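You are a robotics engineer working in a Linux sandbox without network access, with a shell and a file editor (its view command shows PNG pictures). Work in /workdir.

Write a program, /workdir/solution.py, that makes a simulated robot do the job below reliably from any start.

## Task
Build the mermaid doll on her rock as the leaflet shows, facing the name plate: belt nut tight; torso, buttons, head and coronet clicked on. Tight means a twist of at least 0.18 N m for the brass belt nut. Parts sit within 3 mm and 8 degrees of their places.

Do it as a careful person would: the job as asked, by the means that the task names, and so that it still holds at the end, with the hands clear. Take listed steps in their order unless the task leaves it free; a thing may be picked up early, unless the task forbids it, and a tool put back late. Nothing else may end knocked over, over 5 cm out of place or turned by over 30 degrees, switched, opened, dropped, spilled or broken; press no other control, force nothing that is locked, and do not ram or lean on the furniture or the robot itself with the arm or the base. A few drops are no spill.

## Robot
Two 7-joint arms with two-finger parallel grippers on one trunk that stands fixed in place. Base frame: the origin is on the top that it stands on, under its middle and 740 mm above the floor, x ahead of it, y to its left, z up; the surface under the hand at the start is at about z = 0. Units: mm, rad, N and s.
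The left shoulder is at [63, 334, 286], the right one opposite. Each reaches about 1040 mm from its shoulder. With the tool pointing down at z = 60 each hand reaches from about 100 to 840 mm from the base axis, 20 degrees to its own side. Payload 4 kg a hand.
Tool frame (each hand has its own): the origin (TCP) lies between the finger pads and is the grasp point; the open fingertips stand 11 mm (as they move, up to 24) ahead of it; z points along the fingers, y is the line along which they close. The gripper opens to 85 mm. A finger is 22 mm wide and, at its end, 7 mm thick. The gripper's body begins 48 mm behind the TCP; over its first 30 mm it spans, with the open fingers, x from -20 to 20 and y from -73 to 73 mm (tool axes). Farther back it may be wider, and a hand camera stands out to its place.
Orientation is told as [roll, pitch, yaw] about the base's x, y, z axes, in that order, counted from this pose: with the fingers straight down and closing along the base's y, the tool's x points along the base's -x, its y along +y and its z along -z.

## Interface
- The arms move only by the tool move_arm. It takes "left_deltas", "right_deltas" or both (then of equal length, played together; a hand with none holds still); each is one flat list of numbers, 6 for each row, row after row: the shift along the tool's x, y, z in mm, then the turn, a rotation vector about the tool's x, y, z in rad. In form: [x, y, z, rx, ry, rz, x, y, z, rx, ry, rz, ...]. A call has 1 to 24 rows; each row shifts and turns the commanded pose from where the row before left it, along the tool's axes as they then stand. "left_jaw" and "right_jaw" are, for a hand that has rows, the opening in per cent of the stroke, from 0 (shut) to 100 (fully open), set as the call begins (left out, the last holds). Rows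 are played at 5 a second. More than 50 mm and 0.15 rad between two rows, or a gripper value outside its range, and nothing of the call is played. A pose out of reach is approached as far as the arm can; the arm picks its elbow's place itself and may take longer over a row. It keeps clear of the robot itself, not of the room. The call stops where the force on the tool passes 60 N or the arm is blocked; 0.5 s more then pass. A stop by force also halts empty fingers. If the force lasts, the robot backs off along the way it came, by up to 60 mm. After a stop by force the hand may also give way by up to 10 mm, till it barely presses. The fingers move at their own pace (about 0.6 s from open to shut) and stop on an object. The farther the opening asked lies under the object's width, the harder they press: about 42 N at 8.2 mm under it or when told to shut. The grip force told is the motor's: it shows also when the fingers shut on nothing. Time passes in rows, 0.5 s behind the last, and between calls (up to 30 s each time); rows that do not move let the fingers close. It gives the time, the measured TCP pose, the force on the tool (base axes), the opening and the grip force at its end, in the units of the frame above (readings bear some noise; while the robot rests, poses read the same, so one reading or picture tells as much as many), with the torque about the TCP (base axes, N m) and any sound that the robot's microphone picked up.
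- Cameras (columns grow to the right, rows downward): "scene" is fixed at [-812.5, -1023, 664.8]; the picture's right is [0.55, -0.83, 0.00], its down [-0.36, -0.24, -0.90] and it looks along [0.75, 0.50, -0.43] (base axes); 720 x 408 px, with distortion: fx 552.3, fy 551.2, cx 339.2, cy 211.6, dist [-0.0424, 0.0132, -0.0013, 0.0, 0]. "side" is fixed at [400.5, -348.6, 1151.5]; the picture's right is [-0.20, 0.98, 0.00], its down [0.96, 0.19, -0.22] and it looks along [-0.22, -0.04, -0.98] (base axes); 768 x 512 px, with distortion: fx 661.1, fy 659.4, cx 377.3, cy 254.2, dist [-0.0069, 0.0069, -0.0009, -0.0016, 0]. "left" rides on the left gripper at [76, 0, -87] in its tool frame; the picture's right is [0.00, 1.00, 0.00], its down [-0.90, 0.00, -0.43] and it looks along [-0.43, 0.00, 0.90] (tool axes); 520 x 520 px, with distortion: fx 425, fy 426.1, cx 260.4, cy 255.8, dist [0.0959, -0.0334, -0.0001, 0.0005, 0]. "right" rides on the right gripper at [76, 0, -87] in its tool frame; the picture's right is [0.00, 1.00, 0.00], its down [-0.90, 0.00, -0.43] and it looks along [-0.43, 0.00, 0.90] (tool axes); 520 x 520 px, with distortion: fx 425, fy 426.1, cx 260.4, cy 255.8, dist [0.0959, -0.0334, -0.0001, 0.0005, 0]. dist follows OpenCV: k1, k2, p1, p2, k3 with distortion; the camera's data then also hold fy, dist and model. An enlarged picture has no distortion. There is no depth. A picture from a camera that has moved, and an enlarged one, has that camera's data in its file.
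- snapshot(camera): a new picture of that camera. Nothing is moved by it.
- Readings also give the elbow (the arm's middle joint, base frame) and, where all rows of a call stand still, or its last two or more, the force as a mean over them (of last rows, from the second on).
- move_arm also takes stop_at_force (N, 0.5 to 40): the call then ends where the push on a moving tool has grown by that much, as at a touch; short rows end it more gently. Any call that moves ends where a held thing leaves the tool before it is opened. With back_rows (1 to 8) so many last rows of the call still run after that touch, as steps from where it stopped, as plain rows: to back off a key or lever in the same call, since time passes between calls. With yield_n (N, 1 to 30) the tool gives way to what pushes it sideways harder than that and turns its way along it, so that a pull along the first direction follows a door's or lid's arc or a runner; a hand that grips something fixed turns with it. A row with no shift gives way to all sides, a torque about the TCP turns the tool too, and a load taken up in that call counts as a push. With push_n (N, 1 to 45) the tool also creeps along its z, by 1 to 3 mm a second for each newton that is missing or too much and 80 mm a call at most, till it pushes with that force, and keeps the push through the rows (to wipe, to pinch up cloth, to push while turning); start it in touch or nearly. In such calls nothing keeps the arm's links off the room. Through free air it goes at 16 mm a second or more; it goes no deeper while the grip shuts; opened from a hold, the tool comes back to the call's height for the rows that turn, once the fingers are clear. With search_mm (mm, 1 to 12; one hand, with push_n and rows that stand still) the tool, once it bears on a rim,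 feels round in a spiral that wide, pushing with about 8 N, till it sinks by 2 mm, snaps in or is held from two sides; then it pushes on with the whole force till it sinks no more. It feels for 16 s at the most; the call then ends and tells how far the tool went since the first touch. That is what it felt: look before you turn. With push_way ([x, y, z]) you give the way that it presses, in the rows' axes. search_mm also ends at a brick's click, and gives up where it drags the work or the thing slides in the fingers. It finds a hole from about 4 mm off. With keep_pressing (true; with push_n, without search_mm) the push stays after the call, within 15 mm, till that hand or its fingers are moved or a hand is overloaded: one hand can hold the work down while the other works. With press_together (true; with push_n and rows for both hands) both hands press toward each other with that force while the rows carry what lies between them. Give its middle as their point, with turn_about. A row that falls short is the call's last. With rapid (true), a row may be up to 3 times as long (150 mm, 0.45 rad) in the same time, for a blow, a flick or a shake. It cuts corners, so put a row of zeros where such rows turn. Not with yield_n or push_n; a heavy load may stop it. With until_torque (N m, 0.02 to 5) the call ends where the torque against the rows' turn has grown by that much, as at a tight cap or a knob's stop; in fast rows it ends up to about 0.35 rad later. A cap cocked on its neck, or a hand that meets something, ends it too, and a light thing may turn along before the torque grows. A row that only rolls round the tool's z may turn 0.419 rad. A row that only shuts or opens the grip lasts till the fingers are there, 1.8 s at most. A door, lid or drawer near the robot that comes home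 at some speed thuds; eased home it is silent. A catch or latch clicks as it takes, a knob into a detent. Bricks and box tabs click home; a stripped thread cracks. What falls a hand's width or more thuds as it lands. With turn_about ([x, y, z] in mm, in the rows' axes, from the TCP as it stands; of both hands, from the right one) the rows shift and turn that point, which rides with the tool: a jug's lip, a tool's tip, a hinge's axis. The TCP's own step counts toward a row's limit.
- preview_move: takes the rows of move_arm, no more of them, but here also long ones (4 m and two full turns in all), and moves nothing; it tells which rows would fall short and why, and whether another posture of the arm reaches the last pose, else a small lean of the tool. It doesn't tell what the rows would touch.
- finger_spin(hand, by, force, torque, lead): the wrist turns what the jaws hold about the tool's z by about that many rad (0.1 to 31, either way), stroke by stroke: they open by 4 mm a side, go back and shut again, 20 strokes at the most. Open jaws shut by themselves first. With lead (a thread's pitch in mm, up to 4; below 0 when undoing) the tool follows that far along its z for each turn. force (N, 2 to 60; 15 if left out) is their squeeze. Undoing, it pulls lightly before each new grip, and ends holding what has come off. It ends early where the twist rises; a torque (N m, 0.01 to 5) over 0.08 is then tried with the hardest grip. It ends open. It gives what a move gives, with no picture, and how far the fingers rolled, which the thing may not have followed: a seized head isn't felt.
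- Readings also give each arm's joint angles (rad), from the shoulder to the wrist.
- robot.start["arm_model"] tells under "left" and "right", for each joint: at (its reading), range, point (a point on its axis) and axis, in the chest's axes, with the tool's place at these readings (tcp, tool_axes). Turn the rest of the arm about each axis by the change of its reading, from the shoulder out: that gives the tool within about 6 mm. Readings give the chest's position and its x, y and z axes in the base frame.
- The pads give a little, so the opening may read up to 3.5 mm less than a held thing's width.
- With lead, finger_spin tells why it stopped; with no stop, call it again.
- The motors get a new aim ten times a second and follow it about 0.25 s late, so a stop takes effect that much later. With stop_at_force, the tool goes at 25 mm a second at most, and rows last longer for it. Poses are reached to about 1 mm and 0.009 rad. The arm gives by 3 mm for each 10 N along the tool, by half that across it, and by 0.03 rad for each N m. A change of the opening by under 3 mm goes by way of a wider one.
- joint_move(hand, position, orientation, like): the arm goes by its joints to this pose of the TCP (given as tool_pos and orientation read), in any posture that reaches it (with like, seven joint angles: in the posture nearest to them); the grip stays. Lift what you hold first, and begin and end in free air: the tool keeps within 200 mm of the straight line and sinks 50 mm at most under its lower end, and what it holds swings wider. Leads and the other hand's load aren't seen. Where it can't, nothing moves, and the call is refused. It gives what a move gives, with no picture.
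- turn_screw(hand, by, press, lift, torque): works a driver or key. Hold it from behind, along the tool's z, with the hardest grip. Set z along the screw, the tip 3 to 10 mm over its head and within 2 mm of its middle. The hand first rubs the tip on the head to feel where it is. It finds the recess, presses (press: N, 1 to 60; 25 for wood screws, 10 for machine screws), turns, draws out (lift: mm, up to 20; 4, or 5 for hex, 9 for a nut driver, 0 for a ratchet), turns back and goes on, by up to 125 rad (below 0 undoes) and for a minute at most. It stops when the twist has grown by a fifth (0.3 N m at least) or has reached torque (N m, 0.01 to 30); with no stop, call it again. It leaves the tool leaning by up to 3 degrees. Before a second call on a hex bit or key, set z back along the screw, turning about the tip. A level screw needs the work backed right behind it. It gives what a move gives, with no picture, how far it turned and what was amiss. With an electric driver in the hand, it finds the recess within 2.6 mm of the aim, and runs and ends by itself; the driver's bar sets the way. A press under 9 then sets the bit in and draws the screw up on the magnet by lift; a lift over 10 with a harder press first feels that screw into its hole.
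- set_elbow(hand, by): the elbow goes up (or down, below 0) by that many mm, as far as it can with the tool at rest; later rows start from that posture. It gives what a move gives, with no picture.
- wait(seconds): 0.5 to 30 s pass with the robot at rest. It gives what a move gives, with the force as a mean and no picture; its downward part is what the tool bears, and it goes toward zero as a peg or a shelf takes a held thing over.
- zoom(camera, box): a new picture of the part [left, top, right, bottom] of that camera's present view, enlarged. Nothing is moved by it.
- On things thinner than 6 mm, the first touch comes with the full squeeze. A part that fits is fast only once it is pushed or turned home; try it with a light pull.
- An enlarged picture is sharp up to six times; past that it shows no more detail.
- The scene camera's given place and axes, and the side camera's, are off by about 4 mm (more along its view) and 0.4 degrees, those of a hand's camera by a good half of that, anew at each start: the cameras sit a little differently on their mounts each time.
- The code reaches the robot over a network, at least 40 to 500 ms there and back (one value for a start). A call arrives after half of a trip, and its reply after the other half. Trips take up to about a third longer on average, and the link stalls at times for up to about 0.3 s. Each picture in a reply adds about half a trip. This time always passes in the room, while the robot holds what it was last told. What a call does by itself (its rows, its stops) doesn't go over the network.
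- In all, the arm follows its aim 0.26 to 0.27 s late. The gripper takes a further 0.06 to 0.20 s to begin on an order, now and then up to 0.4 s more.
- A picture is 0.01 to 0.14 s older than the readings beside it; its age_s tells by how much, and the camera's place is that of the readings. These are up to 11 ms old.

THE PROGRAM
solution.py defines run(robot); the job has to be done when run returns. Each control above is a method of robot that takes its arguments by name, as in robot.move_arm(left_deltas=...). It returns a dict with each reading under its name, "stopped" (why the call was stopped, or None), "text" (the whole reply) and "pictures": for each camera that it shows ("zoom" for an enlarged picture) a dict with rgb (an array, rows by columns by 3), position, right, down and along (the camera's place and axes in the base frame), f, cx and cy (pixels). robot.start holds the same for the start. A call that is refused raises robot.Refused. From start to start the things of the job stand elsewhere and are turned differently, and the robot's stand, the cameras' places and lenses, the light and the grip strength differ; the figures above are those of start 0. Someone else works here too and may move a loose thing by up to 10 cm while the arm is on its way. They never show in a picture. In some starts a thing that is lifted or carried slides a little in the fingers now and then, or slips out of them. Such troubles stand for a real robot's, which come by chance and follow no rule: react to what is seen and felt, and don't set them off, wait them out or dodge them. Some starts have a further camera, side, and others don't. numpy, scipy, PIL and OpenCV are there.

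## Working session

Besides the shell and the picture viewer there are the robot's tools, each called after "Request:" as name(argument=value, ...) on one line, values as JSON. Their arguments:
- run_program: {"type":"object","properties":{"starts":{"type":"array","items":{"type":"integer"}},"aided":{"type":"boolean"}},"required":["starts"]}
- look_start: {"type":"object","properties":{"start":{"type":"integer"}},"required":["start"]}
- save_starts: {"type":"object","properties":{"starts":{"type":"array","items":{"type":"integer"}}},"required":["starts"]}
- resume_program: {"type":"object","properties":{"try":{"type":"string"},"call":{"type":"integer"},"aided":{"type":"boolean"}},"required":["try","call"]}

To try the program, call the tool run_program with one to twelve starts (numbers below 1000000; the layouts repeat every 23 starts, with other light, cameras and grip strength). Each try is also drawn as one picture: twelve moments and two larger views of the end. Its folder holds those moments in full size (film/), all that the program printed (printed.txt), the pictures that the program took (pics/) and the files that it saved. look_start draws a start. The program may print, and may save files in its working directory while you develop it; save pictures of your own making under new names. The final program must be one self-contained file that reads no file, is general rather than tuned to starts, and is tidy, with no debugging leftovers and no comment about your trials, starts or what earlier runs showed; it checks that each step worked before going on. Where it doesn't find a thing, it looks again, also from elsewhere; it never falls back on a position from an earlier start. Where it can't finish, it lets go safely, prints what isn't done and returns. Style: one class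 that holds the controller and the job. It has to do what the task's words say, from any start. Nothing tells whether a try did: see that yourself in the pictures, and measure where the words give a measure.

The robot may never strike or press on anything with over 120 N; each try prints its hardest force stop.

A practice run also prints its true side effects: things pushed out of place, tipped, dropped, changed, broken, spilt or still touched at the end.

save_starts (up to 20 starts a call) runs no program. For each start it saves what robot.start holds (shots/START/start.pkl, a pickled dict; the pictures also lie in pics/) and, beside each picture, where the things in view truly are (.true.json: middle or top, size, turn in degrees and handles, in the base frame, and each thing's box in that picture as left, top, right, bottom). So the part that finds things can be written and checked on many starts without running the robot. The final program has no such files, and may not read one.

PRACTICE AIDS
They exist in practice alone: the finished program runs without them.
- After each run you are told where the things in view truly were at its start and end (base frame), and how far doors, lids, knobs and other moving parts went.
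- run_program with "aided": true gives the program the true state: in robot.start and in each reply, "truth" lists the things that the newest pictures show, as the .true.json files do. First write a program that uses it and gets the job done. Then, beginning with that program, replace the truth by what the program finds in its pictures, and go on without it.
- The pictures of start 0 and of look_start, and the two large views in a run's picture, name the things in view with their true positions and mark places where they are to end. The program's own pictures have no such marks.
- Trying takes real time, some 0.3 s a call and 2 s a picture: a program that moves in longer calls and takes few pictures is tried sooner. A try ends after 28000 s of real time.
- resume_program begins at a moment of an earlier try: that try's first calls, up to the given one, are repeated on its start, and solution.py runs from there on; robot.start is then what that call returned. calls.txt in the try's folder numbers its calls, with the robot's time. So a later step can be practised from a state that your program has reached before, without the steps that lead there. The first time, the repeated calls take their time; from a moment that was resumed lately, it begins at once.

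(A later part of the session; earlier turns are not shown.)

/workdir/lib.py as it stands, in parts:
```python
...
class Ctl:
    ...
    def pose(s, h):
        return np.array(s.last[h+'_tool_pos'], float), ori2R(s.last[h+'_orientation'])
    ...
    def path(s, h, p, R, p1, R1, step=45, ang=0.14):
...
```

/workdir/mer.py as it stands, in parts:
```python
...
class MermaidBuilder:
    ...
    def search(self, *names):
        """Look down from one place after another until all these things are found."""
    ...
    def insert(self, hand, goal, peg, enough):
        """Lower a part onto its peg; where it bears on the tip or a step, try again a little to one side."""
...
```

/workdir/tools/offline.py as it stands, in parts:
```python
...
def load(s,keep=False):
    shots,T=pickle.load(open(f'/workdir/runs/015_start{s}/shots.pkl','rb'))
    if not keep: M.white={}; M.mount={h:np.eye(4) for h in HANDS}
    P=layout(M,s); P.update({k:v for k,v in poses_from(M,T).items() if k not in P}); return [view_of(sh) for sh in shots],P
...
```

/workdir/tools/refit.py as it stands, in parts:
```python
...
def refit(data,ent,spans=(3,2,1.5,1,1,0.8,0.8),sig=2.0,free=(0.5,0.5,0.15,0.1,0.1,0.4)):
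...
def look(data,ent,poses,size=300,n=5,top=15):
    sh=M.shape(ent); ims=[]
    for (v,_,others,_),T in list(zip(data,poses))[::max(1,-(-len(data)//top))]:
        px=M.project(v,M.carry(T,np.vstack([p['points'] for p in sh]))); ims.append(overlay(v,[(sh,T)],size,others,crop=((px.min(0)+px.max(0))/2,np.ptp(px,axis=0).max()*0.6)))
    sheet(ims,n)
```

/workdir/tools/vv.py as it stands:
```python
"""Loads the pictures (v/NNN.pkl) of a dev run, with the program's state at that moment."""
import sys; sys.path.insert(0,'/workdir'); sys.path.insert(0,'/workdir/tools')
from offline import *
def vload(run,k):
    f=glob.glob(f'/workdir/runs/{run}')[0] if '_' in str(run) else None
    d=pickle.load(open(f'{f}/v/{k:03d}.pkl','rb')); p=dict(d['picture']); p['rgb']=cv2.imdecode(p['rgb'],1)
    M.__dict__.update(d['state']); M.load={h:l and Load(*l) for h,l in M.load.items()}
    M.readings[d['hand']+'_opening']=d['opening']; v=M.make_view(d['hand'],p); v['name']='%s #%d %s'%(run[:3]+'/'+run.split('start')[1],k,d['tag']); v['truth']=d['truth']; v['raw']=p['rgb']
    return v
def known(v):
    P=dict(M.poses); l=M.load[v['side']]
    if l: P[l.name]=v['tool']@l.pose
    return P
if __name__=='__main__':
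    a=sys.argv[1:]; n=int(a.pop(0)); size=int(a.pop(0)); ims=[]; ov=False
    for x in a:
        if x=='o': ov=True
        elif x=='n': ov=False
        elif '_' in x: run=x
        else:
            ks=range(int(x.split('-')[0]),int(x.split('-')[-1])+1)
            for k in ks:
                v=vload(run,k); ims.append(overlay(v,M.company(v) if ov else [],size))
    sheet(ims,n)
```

View /tmp/g.png

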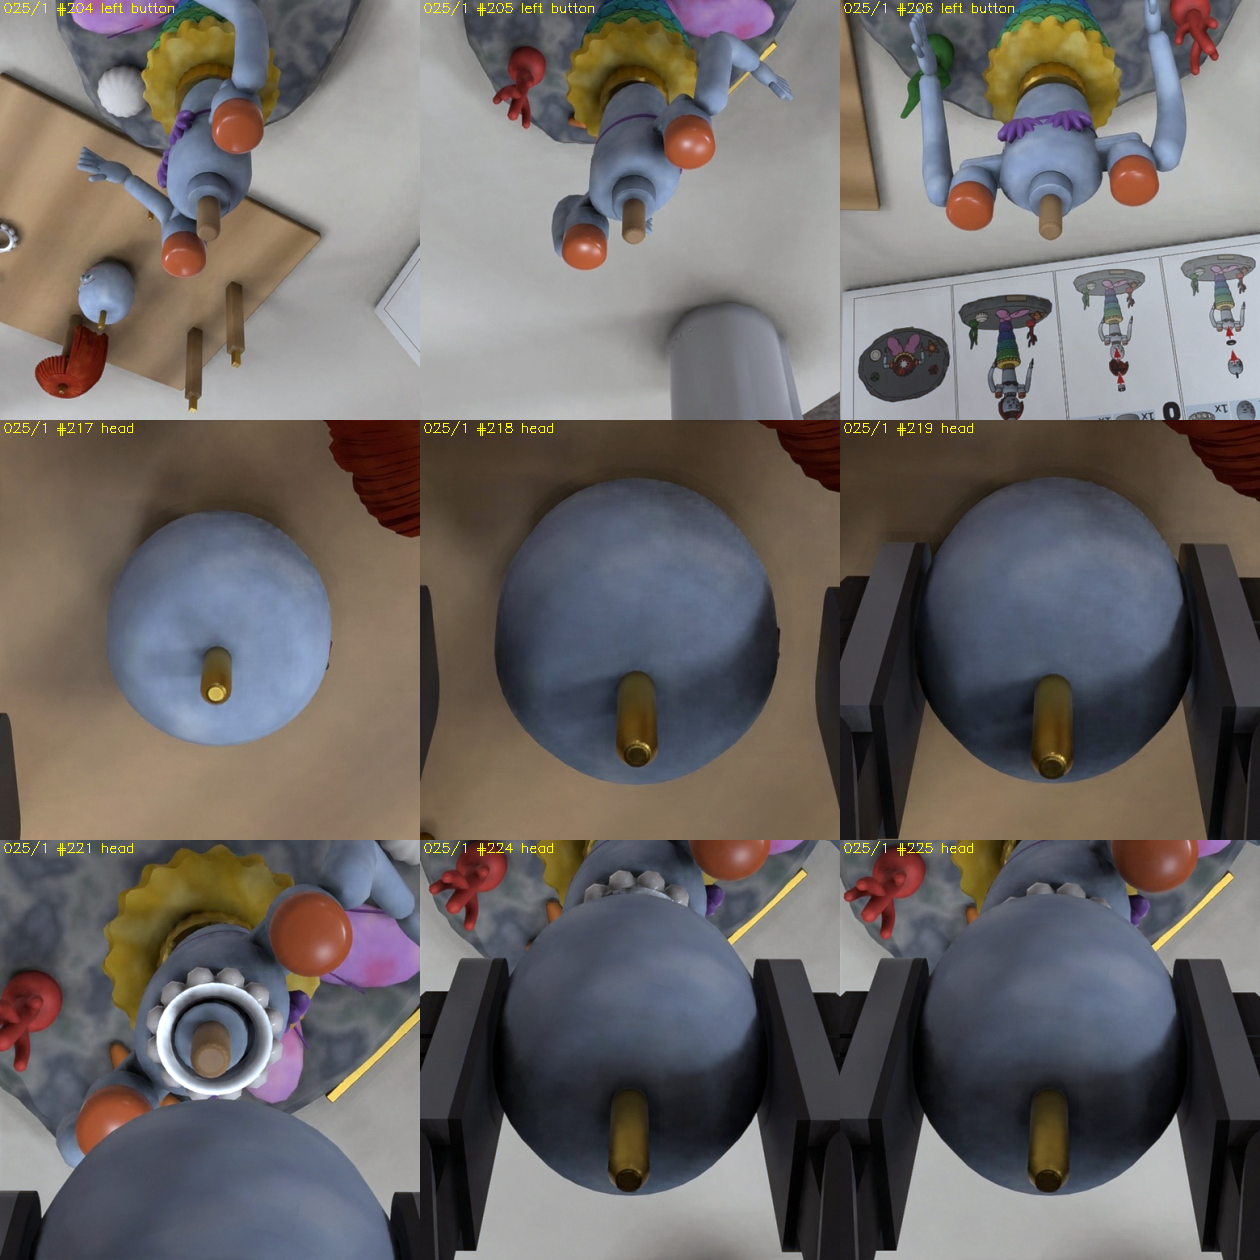

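```bash
cd /workdir && cat > lc <<'E'
#!/bin/bash
# lc RUN from to : compact log between two patterns
awk -v p="$2" -v q="${3:-END real}" '$0~p{s=1} s&&$0~q&&!($0~p){exit} s' runs/$1/log.txt | grep -v -E "${X:- load #| doll #| peg #| jaws |'lower'\] move_arm stopped in row [0-9]*: FORCE  F}" | cut -c1-${W:-150} | sed -E 's/move_arm stopped in row/row/; s/ \((left|right) hand\)//; s/  +/ /g; s/-?0\. /0 /g; s/-?0\.\]/0]/; s/ F \[.*\]$//' | grep -v "'lower'\] row [0-9]*: FORCE F" | awk '/lower left/{if(!r)printf "%s lower",$1" "$2; printf " %s",$5; r=1; next} {if(r)print ""; r=0; print} END{if(r)print ""}' | head -${N:-1000}
E
chmod +x lc; for s in 2 7 17 9 4; do echo "--- $s"; ./lc 025_start$s '== head' '== wig' | grep -E 'examine|lower' | cut -c1-140 | head -3; done; echo; ./lc 025_start17 '== right arm' '== left arm';  ./lc 025_start17 '== necklace' '== head'; ./lc 025_start4 '== right arm' '== left arm'
```

```text
--- 2
[608 1531s] examine #222 r head 0.80 [ 190.2 -722.7 8. ] -107 d [ 0.3 -0.8 0 0 0 0 ]
[610 1535s] examine #223 r head 0.75 [ 190.4 -722.8 8. ] -107 d [0 0.2 0 0 0 0.2]
[624 1563s] lower 6.0 6.8 6.8 6.3 6.2 7.8 5.8 6.8 7.2 6.5 6.9 6.4 7.0 6.5 7.2 6.9 6.1 6.8 6.2 8.1 7.6 7.3 8.0 6.9
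--- 7
[618 1413s] examine #227 l head 0.82 [ 176.3 -122. 8. ] -125 d [-0.3 -0.4 0 0 0 0 ]
[620 1417s] examine #228 l head 0.77 [ 176.2 -121.8 8. ] -125 d [-0.1 -0.2 0 0 0 0 ]
[634 1440s] lower 6.9 6.8 7.1 7.4 6.2 7.1 7.0 7.2 6.8 7.3 7.2 6.5 7.2 7.6 7.3 6.4 6.5 7.8 7.9 8.0 7.3 6.8 6.3 6.6
--- 17
[599 1419s] examine #225 l head 0.72 [ 210.5 -115. 8. ] -97 d [-0.8 -0.6 0 0 0 0.1]
[601 1424s] examine #226 l head 0.61 [ 210.3 -114.7 8. ] -97 d [-0.3 -0.2 0 0 0 -0.3]
[615 1450s] lower 6.1 6.1 6.0 7.0 6.0 6.4 6.9 6.4 6.8 7.1 6.6 6.9 6.4 6.4 6.4 6.8 6.4 6.6 6.2 8.4 9.3 6.8 7.1 6.6
--- 9
[630 1521s] examine #232 l head 0.76 [ 283.8 -161.5 8. ] -102 d [ 0.2 0.9 0 0 0 0 ]
[632 1525s] examine #233 l head 0.76 [ 283.7 -161.8 8. ] -103 d [ 0.3 -0.1 0 0 0 -0.6]
[646 1553s] lower 5.7 6.6 6.3 6.8 7.9 7.3 7.0 6.0 7.2 7.6 6.6 7.1 7.0 7.0 6.9 6.8 7.4 7.7 6.8 7.7 7.8 7.3 6.7 7.0
--- 4
[806 1732s] examine #293 l head 0.79 [ 232.1 -122.4 8. ] -114 d [ 0.4 0 0 0 0 0.1]
[808 1736s] examine #294 l head 0.77 [ 232.1 -122.1 8. ] -114 d [-0.2 -0.1 0 0 0 -0.2]
[822 1762s] lower 5.9 6.1 6.1 6.6 5.9 6.8 7.3 7.8 6.5 7.3 6.3 6.1 7.3 7.8 7.9 6.5 6.6 6.6 7.4 7.0 7.5 7.7 8.1 6.7

[433 1045s] == right arm real 1957 cpu 90
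[433 1045s] grasp right arm left cost 12 tilt -0 w 16
[435 1050s] examine #171 l right arm 0.72 [304.4 -91.2 76.3] -96 d [-1. 0.3 0.3 0.4 -1.5 0.7]
[437 1054s] examine #172 l right arm 0.78 [304.5 -91.2 76.5] -96 d [-0.1 0.1 0.2 -0.1 -0.1 -0.1]
[442 1062s] Setback: there is no free way for the left hand
[442 1062s] == right arm real 1974 cpu 91
[442 1062s] Setback: there is no free way for the left hand
[442 1062s] == right arm real 1975 cpu 92
[442 1062s] Setback: there is no free way for the left hand
[442 1062s] GIVE UP holding right arm
[446 1078s] ['build'] move_arm {'heard': 'thud, thud'} F [0.5 0.1 0.5] w 85.0 z 430.0
[553 1318s] == necklace real 2391 cpu 122
[553 1318s] grasp necklace left cost 10 tilt -0 w 27
[556 1332s] examine #211 l necklace 0.78 [ 124.9 -114.7 8. ] -97 d [-1.2 -1. 0 0 0 0 ]
[558 1336s] examine #212 l necklace 0.78 [ 125.1 -114.7 8. ] -97 d [0 0.2 0 0 0 0.1]
[572 1362s] lower 0.5
[577 1368s] INSPECT #220 necklace 0.80 height 3.6 lean 0.3 turn -0.5 xy [ 0 -0.3]
[577 1368s] PUSH_DOWN necklace
[577 1368s] poke left tilt -0
[579 1379s] ['push_down'] row 16: FORCE F [-0.3 0.1 0.2] w 21.0 z 246.0
[584 1383s] INSPECT #222 necklace 0.72 height 3.2 lean 0.4 turn -0.2 xy [ 0.3 -0.1]
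[584 1383s] PUSH_DOWN necklace
[584 1383s] poke left tilt -0
[586 1395s] ['push_down'] row 16: FORCE F [0.3 0.3 0.7] w 20.8 z 246.1
[591 1399s] INSPECT #224 necklace 0.71 height 3.4 lean 0.3 turn -0.1 xy [ 0.1 -0.1]
[591 1399s] PUSH_DOWN necklace
[591 1399s] poke left tilt -0
[593 1410s] ['push_down'] row 16: FORCE F [-0.8 0.5 0.7] w 21.5 z 246.2
[595 1413s] Setback: ENOUGH
[419 1035s] == right arm real 1945 cpu 97
[419 1035s] grasp right arm left cost 12 tilt -0 w 16
[423 1051s] examine #159 l right arm 0.76 [ 327.7 -126.7 76.1] -114 d [ 0.5 -0.2 0.1 -0.2 -1.4 0 ]
[425 1055s] examine #160 l right arm 0.72 [ 327.5 -126.6 76.3] -114 d [ 0.1 -0.2 0.2 -0.1 0.1 0 ]
[439 1082s] lower 12.0 10.5 10.1 8.5 10.8 10.8 10.5 11.1 7.8 6.1 6.1 8.4 9.7 5.6 5.7 5.4 5.4 6.3 5.5 5.5 5.4 5.3 5.7 5.6
[509 1190s] Setback: the right arm does not go down on its peg
[509 1190s] == right arm real 2474 cpu 113
[520 1207s] lower 20.9 21.2 21.4 21.6 21.3 21.3 21.4 21.4 21.5 21.5 21.4 21.3 21.3 21.6 21.5 21.5 21.4 21.3 21.4 21.6 21.5 21.5 21.4 21.3
[590 1318s] Setback: the right arm does not go down on its peg
[590 1318s] == right arm real 2785 cpu 128
[601 1335s] lower 21.0 20.5 21.3 21.6 21.5 21.6 23.0 21.7 21.7 21.4 21.5 22.8 24.4 22.7 21.6 21.8 21.6 21.6 21.6 19.5 18.3 20.4 17.9 18.3
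[671 1443s] Setback: the right arm does not go down on its peg
[671 1443s] GIVE UP holding right arm
[675 1457s] ['build'] move_arm {'heard': 'thud'} F [ 0.8 -0.7 0.7] w 85.0 z 429.6
```

```bash
cd /workdir && ./lc 025_start7 '== starfish' '== seaweed'; echo; ./lc 025_start9 '== starfish' '== seaweed'; echo; ./lc 025_start9 '== fin' '== purple';  echo; ./lc 025_start4 '== fin' '== purple'
```

```text
[74 177s] == starfish real 262 cpu 30
[74 177s] grasp starfish right cost 13 tilt -12 w 40
[80 201s] examine #35 r starfish 0.72 [271.8 349.1 0 ] 106 d [-0.2 1. 0 0 0 -0.2]
[82 205s] examine #36 r starfish 0.73 [272.1 348.8 0 ] 106 d [-0.3 -0.2 0 0 0 0.1]
[94 221s] ['put'] row 4: the held thing left the tool F [-0.2 0.9 0.6] w 0.1 z 69.4
[94 221s] Setback: a move was stopped: stopped in row 4: the held thing left the tool; the commanded pose is now the measured one
[96 225s] == starfish real 332 cpu 32
[96 225s] search ('starfish',)
[111 266s] NOT UPRIGHT left [ 0.1 -0.5 0.3 1.8 0.2 1.6 -0.2] [-0.5 -0.4 0 1.8 0 1.6 0.1]
[114 277s] Setback: search time
[115 278s] == starfish real 397 cpu 35
[115 278s] search ('starfish',)
[136 330s] Setback: search time

[74 196s] == starfish real 255 cpu 28
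[74 196s] grasp starfish left cost 23 tilt 34 w 40
[78 208s] examine #35 l starfish 0.73 [151.7 362.4 0 ] 31 d [ 1.5 -1.2 0 0 0 0.4]
[80 213s] examine #36 l starfish 0.67 [151.8 362.4 0 ] 31 d [ 0.1 -0.1 0 0 0 0 ]
[82 217s] Setback: the fingers did not shut on the starfish
[84 222s] == starfish real 282 cpu 29
[84 222s] grasp starfish left cost 23 tilt 34 w 40
[86 225s] examine #37 l starfish 0.76 [135. 350.4 0 ] 32 d [-20.6 -1.6 0 0 0 0.6]
[86 225s] Setback: the starfish has moved
[88 231s] == starfish real 294 cpu 30
[88 231s] Setback: there is no free grip on the starfish

[144 333s] == fin real 454 cpu 40
[144 333s] grasp fin right cost 28 tilt -26 w 26
[151 359s] examine #58 r fin 0.57 [242.1 278.8 0 ] -82 d [ 0.7 1.6 0 0 0 0.2]
[153 364s] examine #59 r fin 0.58 [242.1 279. 0 ] -82 d [-0.2 0 0 0 0 0 ]
[167 390s] lower 99.0 0.6
[176 407s] INSPECT #68 fin 0.74 height 0.3 lean 0.0 turn 4.1 xy [0.2 0.1]
[176 407s] TURN_FIN -4.1
[176 407s] poke right tilt -0
[183 422s] INSPECT #70 fin 0.75 height 1.0 lean 0.0 turn 4.2 xy [0.2 0.1]
[183 422s] TURN_FIN -4.2
[183 422s] poke right tilt -0
[190 437s] INSPECT #72 fin 0.75 height 1.1 lean 0.0 turn 4.2 xy [0.3 0.1]
[190 437s] TURN_FIN -4.2
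[190 437s] poke right tilt -0
[194 450s] Setback: ENOUGH

[167 369s] == fin real 553 cpu 47
[167 369s] grasp fin right cost 24 tilt -26 w 26
[169 374s] examine #68 r fin 0.58 [150.1 214.9 0 ] -112 d [ 0.4 0.3 0 0 0 -0.1]
[171 378s] examine #69 r fin 0.58 [150.2 214.9 0 ] -112 d [-0.1 0.1 0 0 0 0 ]
[186 410s] lower 0.0
[191 416s] INSPECT #77 fin 0.71 height 0.9 lean 0.0 turn 13.4 xy [0.3 0.1]
[191 416s] TURN_FIN -13.4
[191 416s] poke right tilt -0
[198 435s] INSPECT #79 fin 0.72 height 1.1 lean 0.0 turn 7.2 xy [ 0.4 -0.2]
[198 435s] TURN_FIN -7.2
[198 435s] poke right tilt -0
[205 450s] INSPECT #81 fin 0.72 height 1.1 lean 0.0 turn 6.9 xy [ 0.4 -0.2]
[205 450s] TURN_FIN -6.9
[205 450s] poke right tilt -0
[209 462s] Setback: ENOUGH
```

```bash
cd /workdir && ./lg 025_start7 '== starfish' 14; python3 - <<'E'
import json,glob
for f in glob.glob('shots/1/**/*.true.json',recursive=True)[:4]:
    d=json.load(open(f)); d=d if isinstance(d,list) else d.get('things',d)
    for t in d:
        if t['name'] in('orange starfish','pink tail fin'): print(t)
    break
E
python3 tools/vv.py 4 320 025_start7 o 36-41; cp /tmp/g.png /tmp/g1.png; python3 tools/vv.py 4 320 025_start4 o 77 79 81 161 163 165 166 167 170 176 191 192
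```

```text
[74 177s] == starfish real 262 cpu 30
[74 177s] grasp starfish right cost 13 tilt -12 w 40
[80 201s] examine #35 r starfish 0.72 [271.8 349.1 0 ] 106 d [-0.2 1. 0 0 0 -0.2]
[82 205s] examine #36 r starfish 0.73 [272.1 348.8 0 ] 106 d [-0.3 -0.2 0 0 0 0.1]
[84 208s] jaws 0: w 39.9 grip 35 dz 1.1 [-0.3 -0.2 0.2]
[85 208s] load #37 0.69/0.69 [ 0.5 -0.1 0 0 -0.1 -0.1] w 39.9 to seat 
[89 214s] doll #38 0.58 [ 0.3 -1. 0 0 0 -0.1]
[90 214s] peg #39 [58.2 71.8] [ 0 -0.1 0 0 0 0 ]
[91 214s] load #40 0.87/0.87 [0 0 0 0 0 -0.1] w 39.9 to seat [ 3.4 0.9 90 ]
[93 219s] load #41 0.85/0.86 [0 0 0 -0.1 0.1 0 ] w 39.9 to seat [-0.5 0.4 22.6]
[94 221s] ['put'] row 4: the held thing left the tool F [-0.2 0.9 0.6] w 0.1 z 69.4
[94 221s] Setback: a move was stopped: stopped in row 4: the held thing left the tool; the commanded pose is now the measured one
[95 222s] jaws 9: w 10.2 grip 0 dz -0.2 [ 0.6 0.5 -1. ]
[96 225s] == starfish real 332 cpu 32
{'name': 'pink tail fin', 'centre': [172.0, 257.0, 6.0], 'size': [82.0, 83.0, 12.0], 'yaw': -126.0, 'tilt': 0, 'foot_top_z': [0.0, 12.0], 'box': [299, 247, 347, 291]}
{'name': 'orange starfish', 'centre': [234.0, 336.0, 7.0], 'size': [39.0, 40.0, 14.0], 'yaw': -134.0, 'tilt': 0, 'foot_top_z': [0.0, 14.0], 'box': [306, 206, 328, 225]}
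```

View /tmp/g1.png

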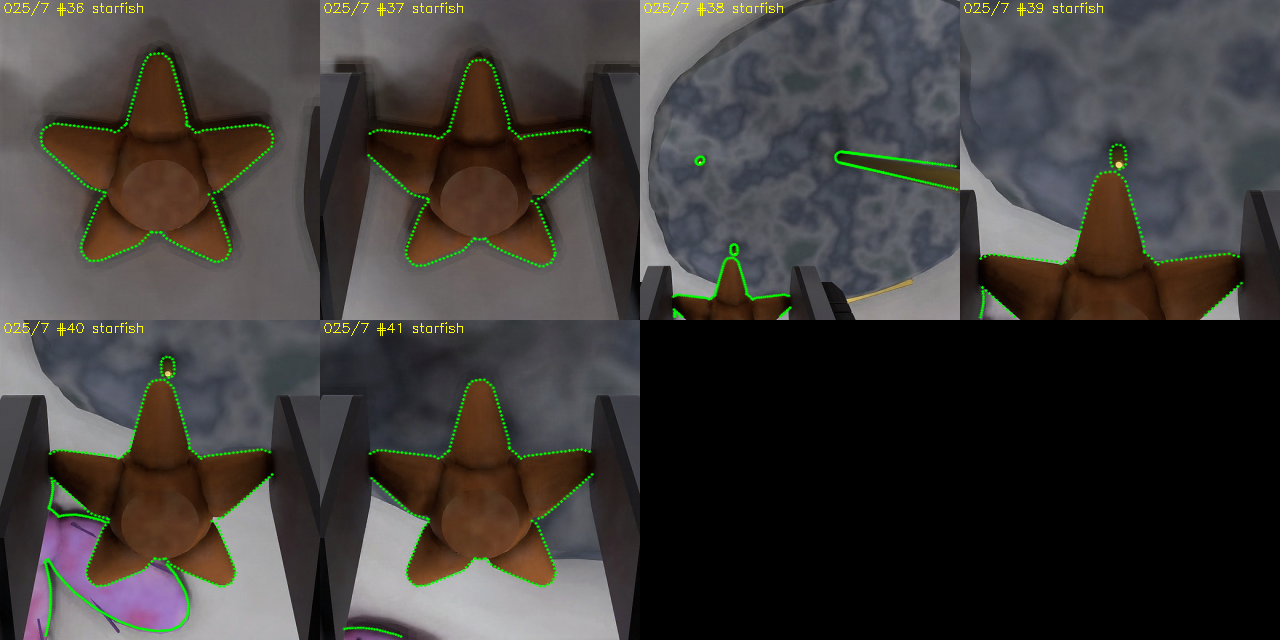

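View /tmp/g.png

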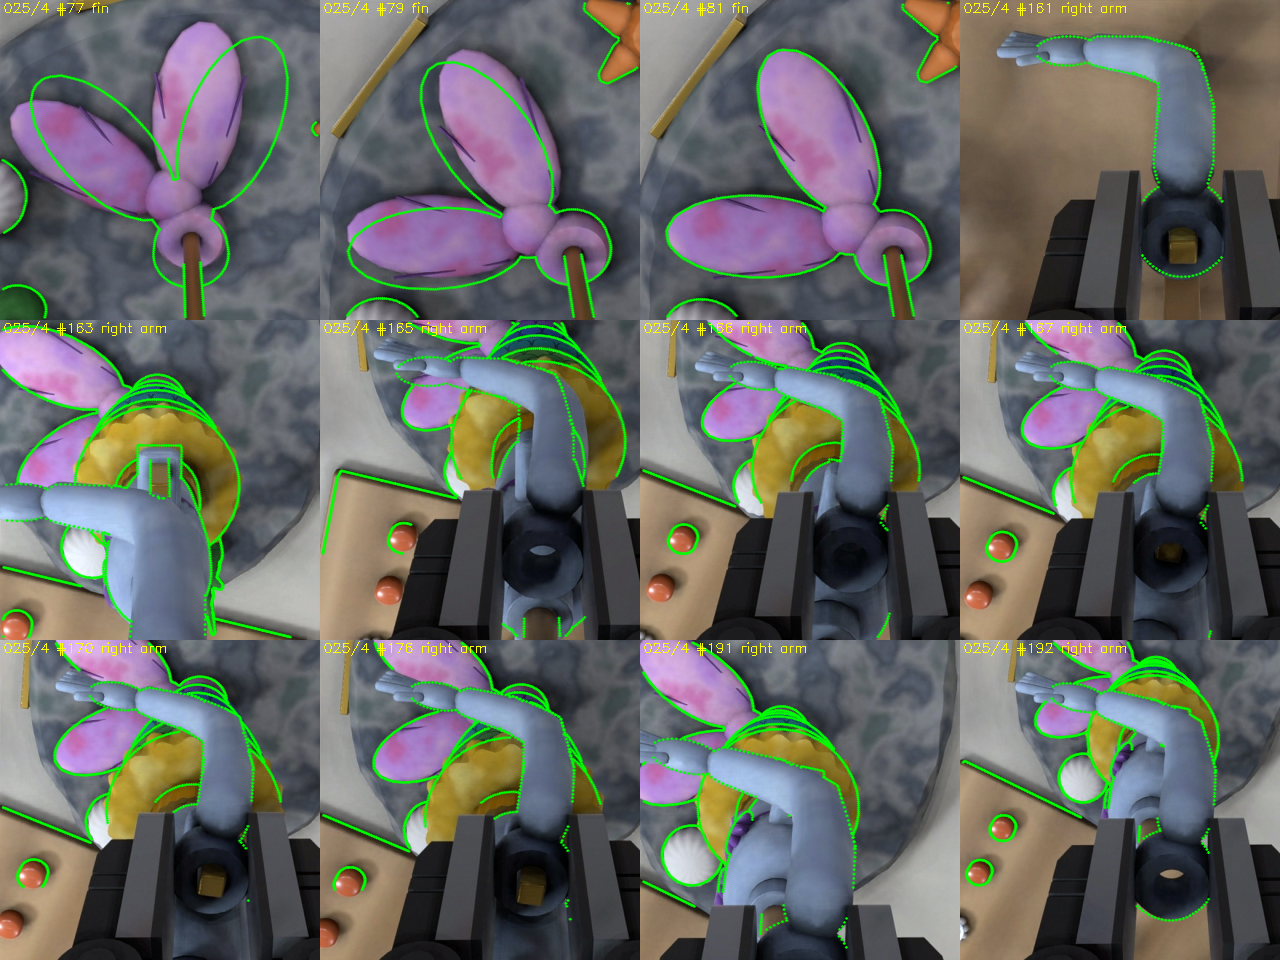

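```bash
cd /workdir && ./lg 025_start4 '== right arm' 200 | grep -v "'lower'" | cut -c1-120 | sed -n '5,24p;58,72p'; python3 - <<'E'
import re,glob,collections,numpy as np
D=collections.defaultdict(list); L=collections.defaultdict(list); T=collections.defaultdict(list)
for f in sorted(glob.glob('runs/025_start*/log.txt')):
    cur=None;t0=0;last=None
    for l in open(f):
        m=re.search(r'\[(\d+) (\d+)s\] == (.*?) real',l)
        if m:
            if cur and m[3]!=cur: T[cur].append(int(m[2])-t0)
            if m[3]!=cur: t0=int(m[2]); L[m[3]].append([])
            cur=m[3]
        m=re.search(r'INSPECT #\d+ (.*?) ([\d.]+) height (\S+) lean (\S+) turn (\S+)',l)
        if m: D[m[1]].append((float(m[3]),float(m[5])))
        m=re.search(r'lower left (\S+)',l)
        if m: L[cur][-1].append(m[1])
for k in D: print(k[:12].ljust(12),'h',[d[0] for d in D[k]][:8],'\n     t',T[k],'left',[(len(x),x[-1]) for x in L[k] if x])
E
```

```text
[427 1059s] jaws 0: w 16.1 grip 30 dz 1.6 [-0.2 -1.2 0.1]
[428 1059s] load #161 0.70/0.71 [-0.5 -0.2 0 0.4 0.9 0.5] w 16.1 to seat 
[432 1067s] doll #162 0.65 [ 0.4 -0.1 0 0 0 -0.1]
[433 1067s] peg #163 [72.6 56.9] [ 0.6 0.1 0 0 0 0.1]
[434 1067s] load #164 0.66/0.68 [0 0 0 0.1 0 0.2] w 16.1 to seat [ 0.5 2.6 116.7]
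[436 1074s] load #165 0.33/0.70 [-0.4 0.2 -2.7 -1.1 -1.5 9.2] w 15.7 to seat [-0.5 -1.3 31.5]
[438 1078s] load #166 0.67/0.69 [ 0 -0.1 0 0.1 -0.1 0.2] w 15.7 to seat [ 0.1 -0.8 20.3]
[439 1082s] lower left 12.0 of 17 F [-0.6 -1. -2.5]
[441 1083s] load #167 0.69/0.73 [ 0.1 0 0 0 -0.1 0 ] w 15.7 to seat [0 0.3 14.9]
[442 1087s] lower left 10.5 of 17 F [ 0.3 0.2 -0.2]
[444 1089s] load #168 0.69/0.73 [ 0.1 0 0 0.1 -0.1 0.2] w 15.7 to seat [-0.1 -0.1 13.6]
[445 1092s] lower left 10.1 of 17 F [ 0.7 0.1 -0.2]
[447 1093s] load #169 0.70/0.75 [ 0.1 0 0 0 -0.1 0.1] w 15.7 to seat [-0.4 0 12.8]
[448 1097s] lower left 8.5 of 17 F [0.5 0.3 0.3]
[450 1099s] load #170 0.69/0.75 [ 0.1 0 0 0 -0.2 0.1] w 15.7 to seat [-0.5 1. 10 ]
[451 1101s] lower left 10.8 of 17 F [-0.3 2.5 -0.8]
[453 1103s] load #171 0.70/0.75 [ 0.1 0 0 0 -0.1 0.2] w 15.7 to seat [-0.7 0.8 11.5]
[454 1106s] lower left 10.8 of 17 F [-0.4 3.7 -0.1]
[456 1107s] load #172 0.69/0.74 [ 0.1 0 0 0 -0.1 0.1] w 15.7 to seat [-0.2 0.9 11.9]
[457 1110s] lower left 10.5 of 17 F [-0.3 0.5 -0.8]
[508 1188s] lower left 5.6 of 17 F [-0.5 0.1 0 ]
[509 1190s] Setback: the right arm does not go down on its peg
[509 1190s] == right arm real 2474 cpu 113
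[513 1194s] doll #190 0.65 [-2.6 0.2 0 0 0 1.7]
[514 1194s] peg #191 [60.4 0 ] [ 0.1 0 0 0 0 0.3]
[515 1194s] load #192 0.67/0.68 [ 0.1 0.1 0 0.1 -0.2 0.2] w 15.7 to seat [-1.1 -1.1 87.9]
[517 1201s] load #193 0.69/0.69 [0 0 0 0.1 0 0.1] w 15.7 to seat [ 0.3 0.1 29.8]
[519 1204s] load #194 0.69/0.70 [0 0 0 0.1 0.1 0 ] w 15.7 to seat [ 1.5 -1.3 21.2]
[520 1207s] lower left 20.9 of 17 F [0 0.1 0.2]
[522 1209s] load #195 0.68/0.68 [0 0 0 0 0 0] w 15.7 to seat [-0.3 0.9 23.7]
[523 1212s] lower left 21.2 of 17 F [-0.2 0 1. ]
[525 1214s] load #196 0.70/0.70 [0 0 0 0 0 0.1] w 15.7 to seat [ 0.6 -0.8 23.6]
[526 1217s] lower left 21.4 of 17 F [ 0.5 -0.2 0.1]
[528 1218s] load #197 0.66/0.67 [0 0 0 0 0.1 0 ] w 15.7 to seat [ 1.8 0.6 23.8]
[529 1222s] lower left 21.6 of 17 F [-0.1 0.1 1.8]
urchin       h [0.8, 0.1, 0.5, 0.7, 0.3, -0.4] 
     t [67, 61, 72, 62, 55, 61] left [(1, '0.2'), (1, '-0.3'), (1, '0.7'), (1, '0.5'), (1, '-0.1'), (1, '-0.1')]
starfish     h [0.5, 0.7, -0.5, 1.1, 0.4] 
     t [63, 93, 59, 57, 154, 41] left [(1, '-0.0'), (2, '0.1'), (1, '0.0'), (1, '0.3')]
seaweed      h [0.2, -0.3, 0.1, -0.1, 0.3, 1.5] 
     t [69, 47, 71, 43, 47, 52] left [(1, '0.9'), (1, '0.1'), (1, '-0.2'), (1, '-0.2'), (1, '-0.0'), (1, '0.1')]
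coral        h [0.1, 0.2, 0.9, 0.1, -0.1, 0.6] 
     t [48, 41, 67, 75, 43, 44] left [(1, '0.1'), (1, '-0.3'), (1, '-0.1'), (1, '0.1'), (1, '-0.1'), (1, '-0.5')]
fin          h [14.4, 1.1, 0.5, 0.6, 0.3, 0.9, 1.1, 1.1] 
     t [104, 93, 111, 98, 156, 122] left [(2, '-1.7'), (1, '-2.0'), (3, '0.2'), (1, '0.0'), (1, '-0.7'), (2, '0.6')]
purple tail  h [0.3, 0.3, 0.4, 0.1, 0.1, 0.4] 
     t [58, 68, 53, 69, 45, 75] left [(1, '0.3'), (1, '-0.5'), (1, '-2.1'), (1, '0.1'), (1, '-3.5'), (1, '-0.3')]
blue tail se h [0.4, 0.1, 0.1, 0.3, 0.0, 0.2] 
     t [83, 58, 47, 61, 52, 44] left [(1, '-1.6'), (3, '-0.4'), (1, '-1.0'), (1, '-0.9'), (1, '-1.7'), (1, '-1.6')]
teal tail se h [-0.2, -0.3, -0.5, -0.5, -0.4, -0.4] 
     t [57, 58, 56, 53, 49, 60] left [(2, '-1.1'), (2, '-0.8'), (1, '-2.1'), (1, '-1.9'), (1, '0.8'), (2, '-0.5')]
green tail s h [0.0, -0.4, 0.0, -0.7, -0.7, -0.4] 
     t [47, 43, 50, 40, 41, 46] left [(1, '0.5'), (1, '0.2'), (2, '0.1'), (1, '-0.1'), (2, '-0.0'), (2, '1.2')]
frill        h [0.0, 0.3, 0.0, 0.2, -0.3, 0.7] 
     t [46, 46, 60, 65, 43, 44] left [(1, '-0.4'), (2, '-0.1'), (1, '-0.2'), (1, '-0.3'), (1, '-0.6'), (1, '0.0')]
nut          h [5.1, 0.8, 5.2, -0.3, 4.9, 0.2, 5.3, -0.2] 
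     t [266, 262, 252, 240, 253, 262] left [(1, '5.8'), (1, '5.9'), (1, '5.7'), (1, '5.7'), (1, '6.0'), (1, '6.1')]
torso        h [1.2, 1.2, 1.3, 1.2, 0.7, 1.1] 
     t [42, 41, 43, 40, 45, 49] left [(1, '1.5'), (1, '1.2'), (1, '1.3'), (1, '1.3'), (1, '1.1'), (1, '1.3')]
right arm    h [3.5, 3.6, 3.0, 3.2, 3.5, 3.3, 3.1, 3.0] 
     t [128, 33, 123, 422, 72, 123] left [(1, '3.4'), (1, '2.9'), (72, '18.3'), (1, '3.3'), (1, '3.1')]
left arm     h [3.1, 3.7, 4.0, 3.2, 4.3, 4.2, 3.3, 3.8] 
     t [107, 108, 150, 111, 86, 187] left [(2, '3.3'), (1, '3.3'), (5, '3.1'), (1, '3.1'), (2, '3.2'), (25, '3.6')]
right button h [1.7, 1.9, 2.4, 2.4, 1.6, 1.5] 
     t [54, 49, 50, 37, 42, 41] left [(1, '2.1'), (1, '2.4'), (1, '1.8'), (1, '1.9'), (1, '2.8'), (1, '2.4')]
left button  h [1.6, 1.0, 1.6, 1.1, 2.5, 1.7] 
     t [82, 83, 68, 74, 59, 77] left [(1, '3.1'), (1, '2.5'), (1, '2.0'), (1, '1.8'), (1, '2.9'), (1, '2.5')]
necklace     h [2.1, 3.6, 3.2, 3.4, 1.8, 1.9, 2.0, 2.0] 
     t [55, 96, 50, 47, 43, 51] left [(1, '0.5'), (1, '0.5'), (1, '-0.0'), (1, '1.3'), (1, '1.9'), (1, '1.1')]
```

```bash
cd /workdir && cat tools/refit.py tools/old9.py tools/vv.py; grep -h "side #" runs/025_start*/log.txt | awk '{printf $4" "}'
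```

```text
"""Refits a part's model to the close-ups of dev runs. Floats in the entries are free, ints are fixed."""
import sys; sys.path.insert(0,'/workdir/tools')
from vv import *
import re
def getp(e): return [x for a in e for x in getp(a)] if isinstance(e,(list,tuple)) else [e] if isinstance(e,float) else []
def setp(e,it): return type(e)(setp(a,it) for a in e) if isinstance(e,(list,tuple)) else float(next(it)) if isinstance(e,float) else e
def gather(name,runs='*',least=0.33):
    """Views of a standing part: (view, pose, others, whether the yaw is the true one)."""
    out=[]; per=PARTS[name].period if name in PARTS else 360
    for f in sorted(glob.glob(f'/workdir/runs/{runs}_start*/log.txt')):
        run=f.split('/')[-2]
        if not os.path.isdir(f'/workdir/runs/{run}/v'): continue
        for l in open(f):
            m=re.search(r'examine #(\d+) \w %s ([\d.]+) \[(.*?)\] (\S+)'%name,l); i=re.search(r'INSPECT #(\d+) %s ([\d.]+) height (\S+) lean (\S+) turn (\S+)'%name,l)
            if m and float(m[2])>least: v=vload(run,int(m[1])); T=M.frame(*map(float,m[3].split()),float(m[4]))
            elif i and abs(float(i[3]))<4: v=vload(run,int(i[1])); T=M.turned(M.seat(name),float(i[5]))
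            else: continue
            P=poses_from(M,v['truth'] or []); true=name in P and bool(per)
            if true: T=M.turned(T,M.wrap(M.yaw_of(P[name])-M.yaw_of(T),per))
            out.append((v,T,M.company(v,name),true))
    return out
def refit(data,ent,spans=(3,2,1.5,1,1,0.8,0.8),sig=2.0,free=(0.5,0.5,0.15,0.1,0.1,0.4)):
    p0=np.array(getp(ent)); n=len(p0); nv=len(data); x=np.zeros(n+6*nv); R=np.repeat([1,np.pi/180],3)
    sp=np.r_[np.broadcast_to(sig,n),np.concatenate([np.r_[free[:5],free[5] if d[3] else 3]*R for d in data])]
    def pts(p): return [q for c,*e in setp(ent,iter(p0+p)) for q in M.solid(*e)]
    for span in spans:
        sh=M.shape(setp(ent,iter(p0+x[:n]))); P=pts(x[:n]); off=np.cumsum([0]+[len(p) for p in P]); P=np.vstack(P)
        dP=np.array([(np.vstack(pts(x[:n]+e*0.01))-P)/0.01 for e in np.eye(n)]); rows=[];O=[];Wt=[];K=[]
        for k,(v,T0,others,_) in enumerate(data):
            T=T0@M.twist(x[n+6*k:n+6*k+6]); L=M.outline(v,sh,T,others)
            if len(L['points'])<4: continue
            wh,w=M.edges(v,L,span); src=L['source']; a=off[src[:,0].astype(int)]+src[:,1].astype(int); b=off[src[:,0].astype(int)]+src[:,2].astype(int); t=src[:,3:]
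            seen=M.carry(v['inverse']@T,L['points']); pull=np.c_[L['normals'],-(L['normals']*seen[:,:2]).sum(1)/seen[:,2]]*v['f']/seen[:,2:]/L['scale']
            pl=pull@v['inverse'][:3,:3]@T[:3,:3]; J=np.zeros((len(a),len(x)),np.float32)
            J[:,:n]=((dP[:,a]*(1-t)+dP[:,b]*t)*pl).sum(-1).T; J[:,n+6*k:n+6*k+6]=np.c_[pl,np.cross(L['points'],pl)]
            rows.append(J);O.append(wh/L['scale']);Wt.append(w);K.append(np.full(len(a),k))
        J,O,Wt,K=map(np.concatenate,(rows,O,Wt,K)); st=np.zeros(len(x)); J=J.astype(float)
        for s in np.maximum(np.array([.6,.5,.4,.3,.25])*span,0.2):
            be=Wt*np.exp(-.5*((O-(J@st)[:,None])/s)**2); tot=be.sum(1); tr=tot/(tot+.25)/s**2/6; aim=(be*O).sum(1)/(tot+1e-9)
            st=np.linalg.solve((J.T*tr)@J+np.diag(sp**-2.*np.r_[np.full(n,3),np.ones(6*nv)]),J.T@(tr*aim)-x/sp**2)
        x+=st
    sc=(Wt*np.exp(-.5*((O-(J@st)[:,None])/.3)**2)).max(1)
    print('scores',np.array([sc[K==k].mean()*100 for k in set(K)]).round())
    return setp(ent,iter((p0+x[:n]).round(1))),[d[1]@M.twist(x[n+6*k:n+6*k+6]) for k,d in enumerate(data)]
def look(data,ent,poses,size=300,n=5,top=15):
    sh=M.shape(ent); ims=[]
    for (v,_,others,_),T in list(zip(data,poses))[::max(1,-(-len(data)//top))]:
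        px=M.project(v,M.carry(T,np.vstack([p['points'] for p in sh]))); ims.append(overlay(v,[(sh,T)],size,others,crop=((px.min(0)+px.max(0))/2,np.ptp(px,axis=0).max()*0.6)))
    sheet(ims,n)
import sys; sys.path.insert(0,'/workdir/tools')
from refit import *
HE=np.array([1.2,-4.0,-1.2,-2.2e-3,-0.5e-3,-2.5e-3])
def v9(n,he=None):
    d=pickle.load(open(f'/workdir/runs/009_start1/{n}.pkl','rb')); M.readings['left_opening']=85; M.white={'left':np.array([150,135,118.])}
    M.mount={'left':M.twist(HE) if he is None else he}; M.load=dict.fromkeys(HANDS); v=M.make_view('left',d); v['name']=n; return v
"""Loads the pictures (v/NNN.pkl) of a dev run, with the program's state at that moment."""
import sys; sys.path.insert(0,'/workdir'); sys.path.insert(0,'/workdir/tools')
from offline import *
def vload(run,k):
    f=glob.glob(f'/workdir/runs/{run}')[0] if '_' in str(run) else None
    d=pickle.load(open(f'{f}/v/{k:03d}.pkl','rb')); p=dict(d['picture']); p['rgb']=cv2.imdecode(p['rgb'],1)
    M.__dict__.update(d['state']); M.load={h:l and Load(*l) for h,l in M.load.items()}
    M.readings[d['hand']+'_opening']=d['opening']; v=M.make_view(d['hand'],p); v['name']='%s #%d %s'%(run[:3]+'/'+run.split('start')[1],k,d['tag']); v['truth']=d['truth']; v['raw']=p['rgb']
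    return v
def known(v):
    P=dict(M.poses); l=M.load[v['side']]
    if l: P[l.name]=v['tool']@l.pose
    return P
if __name__=='__main__':
    a=sys.argv[1:]; n=int(a.pop(0)); size=int(a.pop(0)); ims=[]; ov=False
    for x in a:
        if x=='o': ov=True
        elif x=='n': ov=False
        elif '_' in x: run=x
        else:
            ks=range(int(x.split('-')[0]),int(x.split('-')[-1])+1)
            for k in ks:
                v=vload(run,k); ims.append(overlay(v,M.company(v) if ov else [],size))
    sheet(ims,n)
#204 #205 #206 #304 #305 #306 #346 #347 #348 #208 #209 #210 #312 #313 #314 #350 #351 #352 #209 #210 #211 #309 #310 #311 #343 #344 #345 #280 #281 #282 #380 #381 #382 #419 #420 #421 #214 #215 #216 #314 #315 #316 #351 #352 #353 #219 #220 #221 #319 #320 #321 #359 #360 #361 
```

```bash
cd /workdir && cat > /tmp/a.py <<'E'
import sys; sys.path.insert(0,'/workdir/tools')
from refit import *
np.set_printoptions(precision=1,suppress=True,linewidth=200)
S={1:(204,304),2:(209,309),7:(214,314),9:(219,319),17:(208,312)}
data=[]
for s,ks in S.items():
  for k0 in ks:
    V=[vload(f'025_start{s}',k0+i) for i in range(3)]
    rock=M.poses['rock']; P=dict(M.poses); P.pop('head',None); row=[]
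    for n in ('frill','nut','torso','right arm','left arm','right button','left button','necklace'):
        if n not in M.mounted: continue
        oth=[(M.shapes[o],p) for o,p in P.items() if o!=n and (o in M.mounted or o=='rock')]
        m=M.fit(V,M.shapes[n],P[n],(1,1,3,0,0,3*bool(PARTS[n].period)),4,oth); P[n]=m.pose
        row.append('%s %.1f(%.0f)'%(n.replace('right ','r').replace('left ','l')[:3],m.pose[2,3],m.score*100))
    print(s,k0,*row)
    oth=[(M.shapes[o],p) for o,p in P.items() if o!='torso' and (o in M.mounted or o=='rock')]
    T=P['torso'].copy(); T[2,3]=159
    data+=[(v,T,oth,False) for v in V]
ent=[("skin", "lathe", 0, 0, 0.8, [13.6, 0, 14.8, 5.6, 17.6, 31.5, 18.3, 40, 18.1, 49.8, 13.7, 54.3, 8., 55.6]),
              ("skin", "lathe", 0, 0, 1, [7.5, 54, 7.3, 63.8]),
              ("skin", "mirror", "box", 15, 32.6, -5.9, 5.9, 39.8, 44.2),
              ("wood", "lathe", 0, 0, 1, [3.8, 62, 3.8, 78.2, 3.2, 79.5]),
              ("purple", "mirror", "egg", 9.3, -13., 35.6, 6.7, 2.3, 5.7, 16)]
e,poses=refit(data,ent); print(e)
look(data,e,poses,400,3,6)
E
python3 /tmp/a.py
```

```text
1 204 fri 135.3(75) nut 145.1(43) tor 159.1(56) rar 203.5(47) lar 203.4(50) rbu 213.5(69) lbu 213.5(67)
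1 304 fri 135.3(73) nut 145.2(38) tor 159.1(46) rar 203.9(47) lar 203.4(47) rbu 213.6(58) lbu 213.6(57) nec 214.9(58)
2 209 fri 135.5(77) nut 145.8(40) tor 159.1(64) rar 203.7(57) lar 203.3(51) rbu 213.8(76) lbu 213.8(77)
2 309 fri 136.1(77) nut 146.4(47) tor 159.5(61) rar 204.1(57) lar 203.6(51) rbu 214.1(75) lbu 214.1(77) nec 215.7(60)
7 214 fri 135.5(77) nut 145.8(44) tor 158.8(62) rar 203.4(52) lar 204.0(52) rbu 213.4(76) lbu 213.5(75)
7 314 fri 135.6(77) nut 144.6(42) tor 158.7(61) rar 203.4(52) lar 204.1(52) rbu 213.6(78) lbu 213.6(76) nec 215.1(58)
9 219 fri 135.1(77) nut 144.9(41) tor 158.5(65) rar 202.9(49) lar 203.3(50) rbu 213.3(78) lbu 213.1(77)
9 319 fri 135.1(76) nut 146.1(38) tor 158.4(61) rar 203.7(51) lar 203.2(50) rbu 213.2(76) lbu 213.1(77) nec 214.8(58)
17 208 fri 135.3(75) nut 145.2(41) tor 159.0(61) lar 204.0(44) rbu 213.7(77) lbu 213.6(76)
17 312 fri 135.4(76) nut 145.5(43) tor 159.1(61) lar 204.5(43) rbu 213.8(75) lbu 213.6(74) nec 215.3(58)
scores [64. 67. 73. 61. 65. 70. 71. 71. 62. 69. 76. 63. 67. 66. 73. 64. 66. 71. 62. 67. 74. 59. 67. 71. 61. 59. 71. 58. 60. 67.]
[('skin', 'lathe', 0, 0, 0.8, [13.6, 0, 14.5, 2.9, 17.6, 32.3, 18.2, 40, 18.0, 50.1, 13.7, 54.3, 8.0, 55.6]), ('skin', 'lathe', 0, 0, 1, [7.5, 54, 7.2, 63.9]), ('skin', 'mirror', 'box', 15, 32.1, -5.1, 5.3, 36.7, 43.0), ('wood', 'lathe', 0, 0, 1, [3.7, 62, 3.8, 78.4, 3.2, 79.6]), ('purple', 'mirror', 'egg', 10.0, -13.3, 35.8, 7.1, 2.6, 5.5, 16)]
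```

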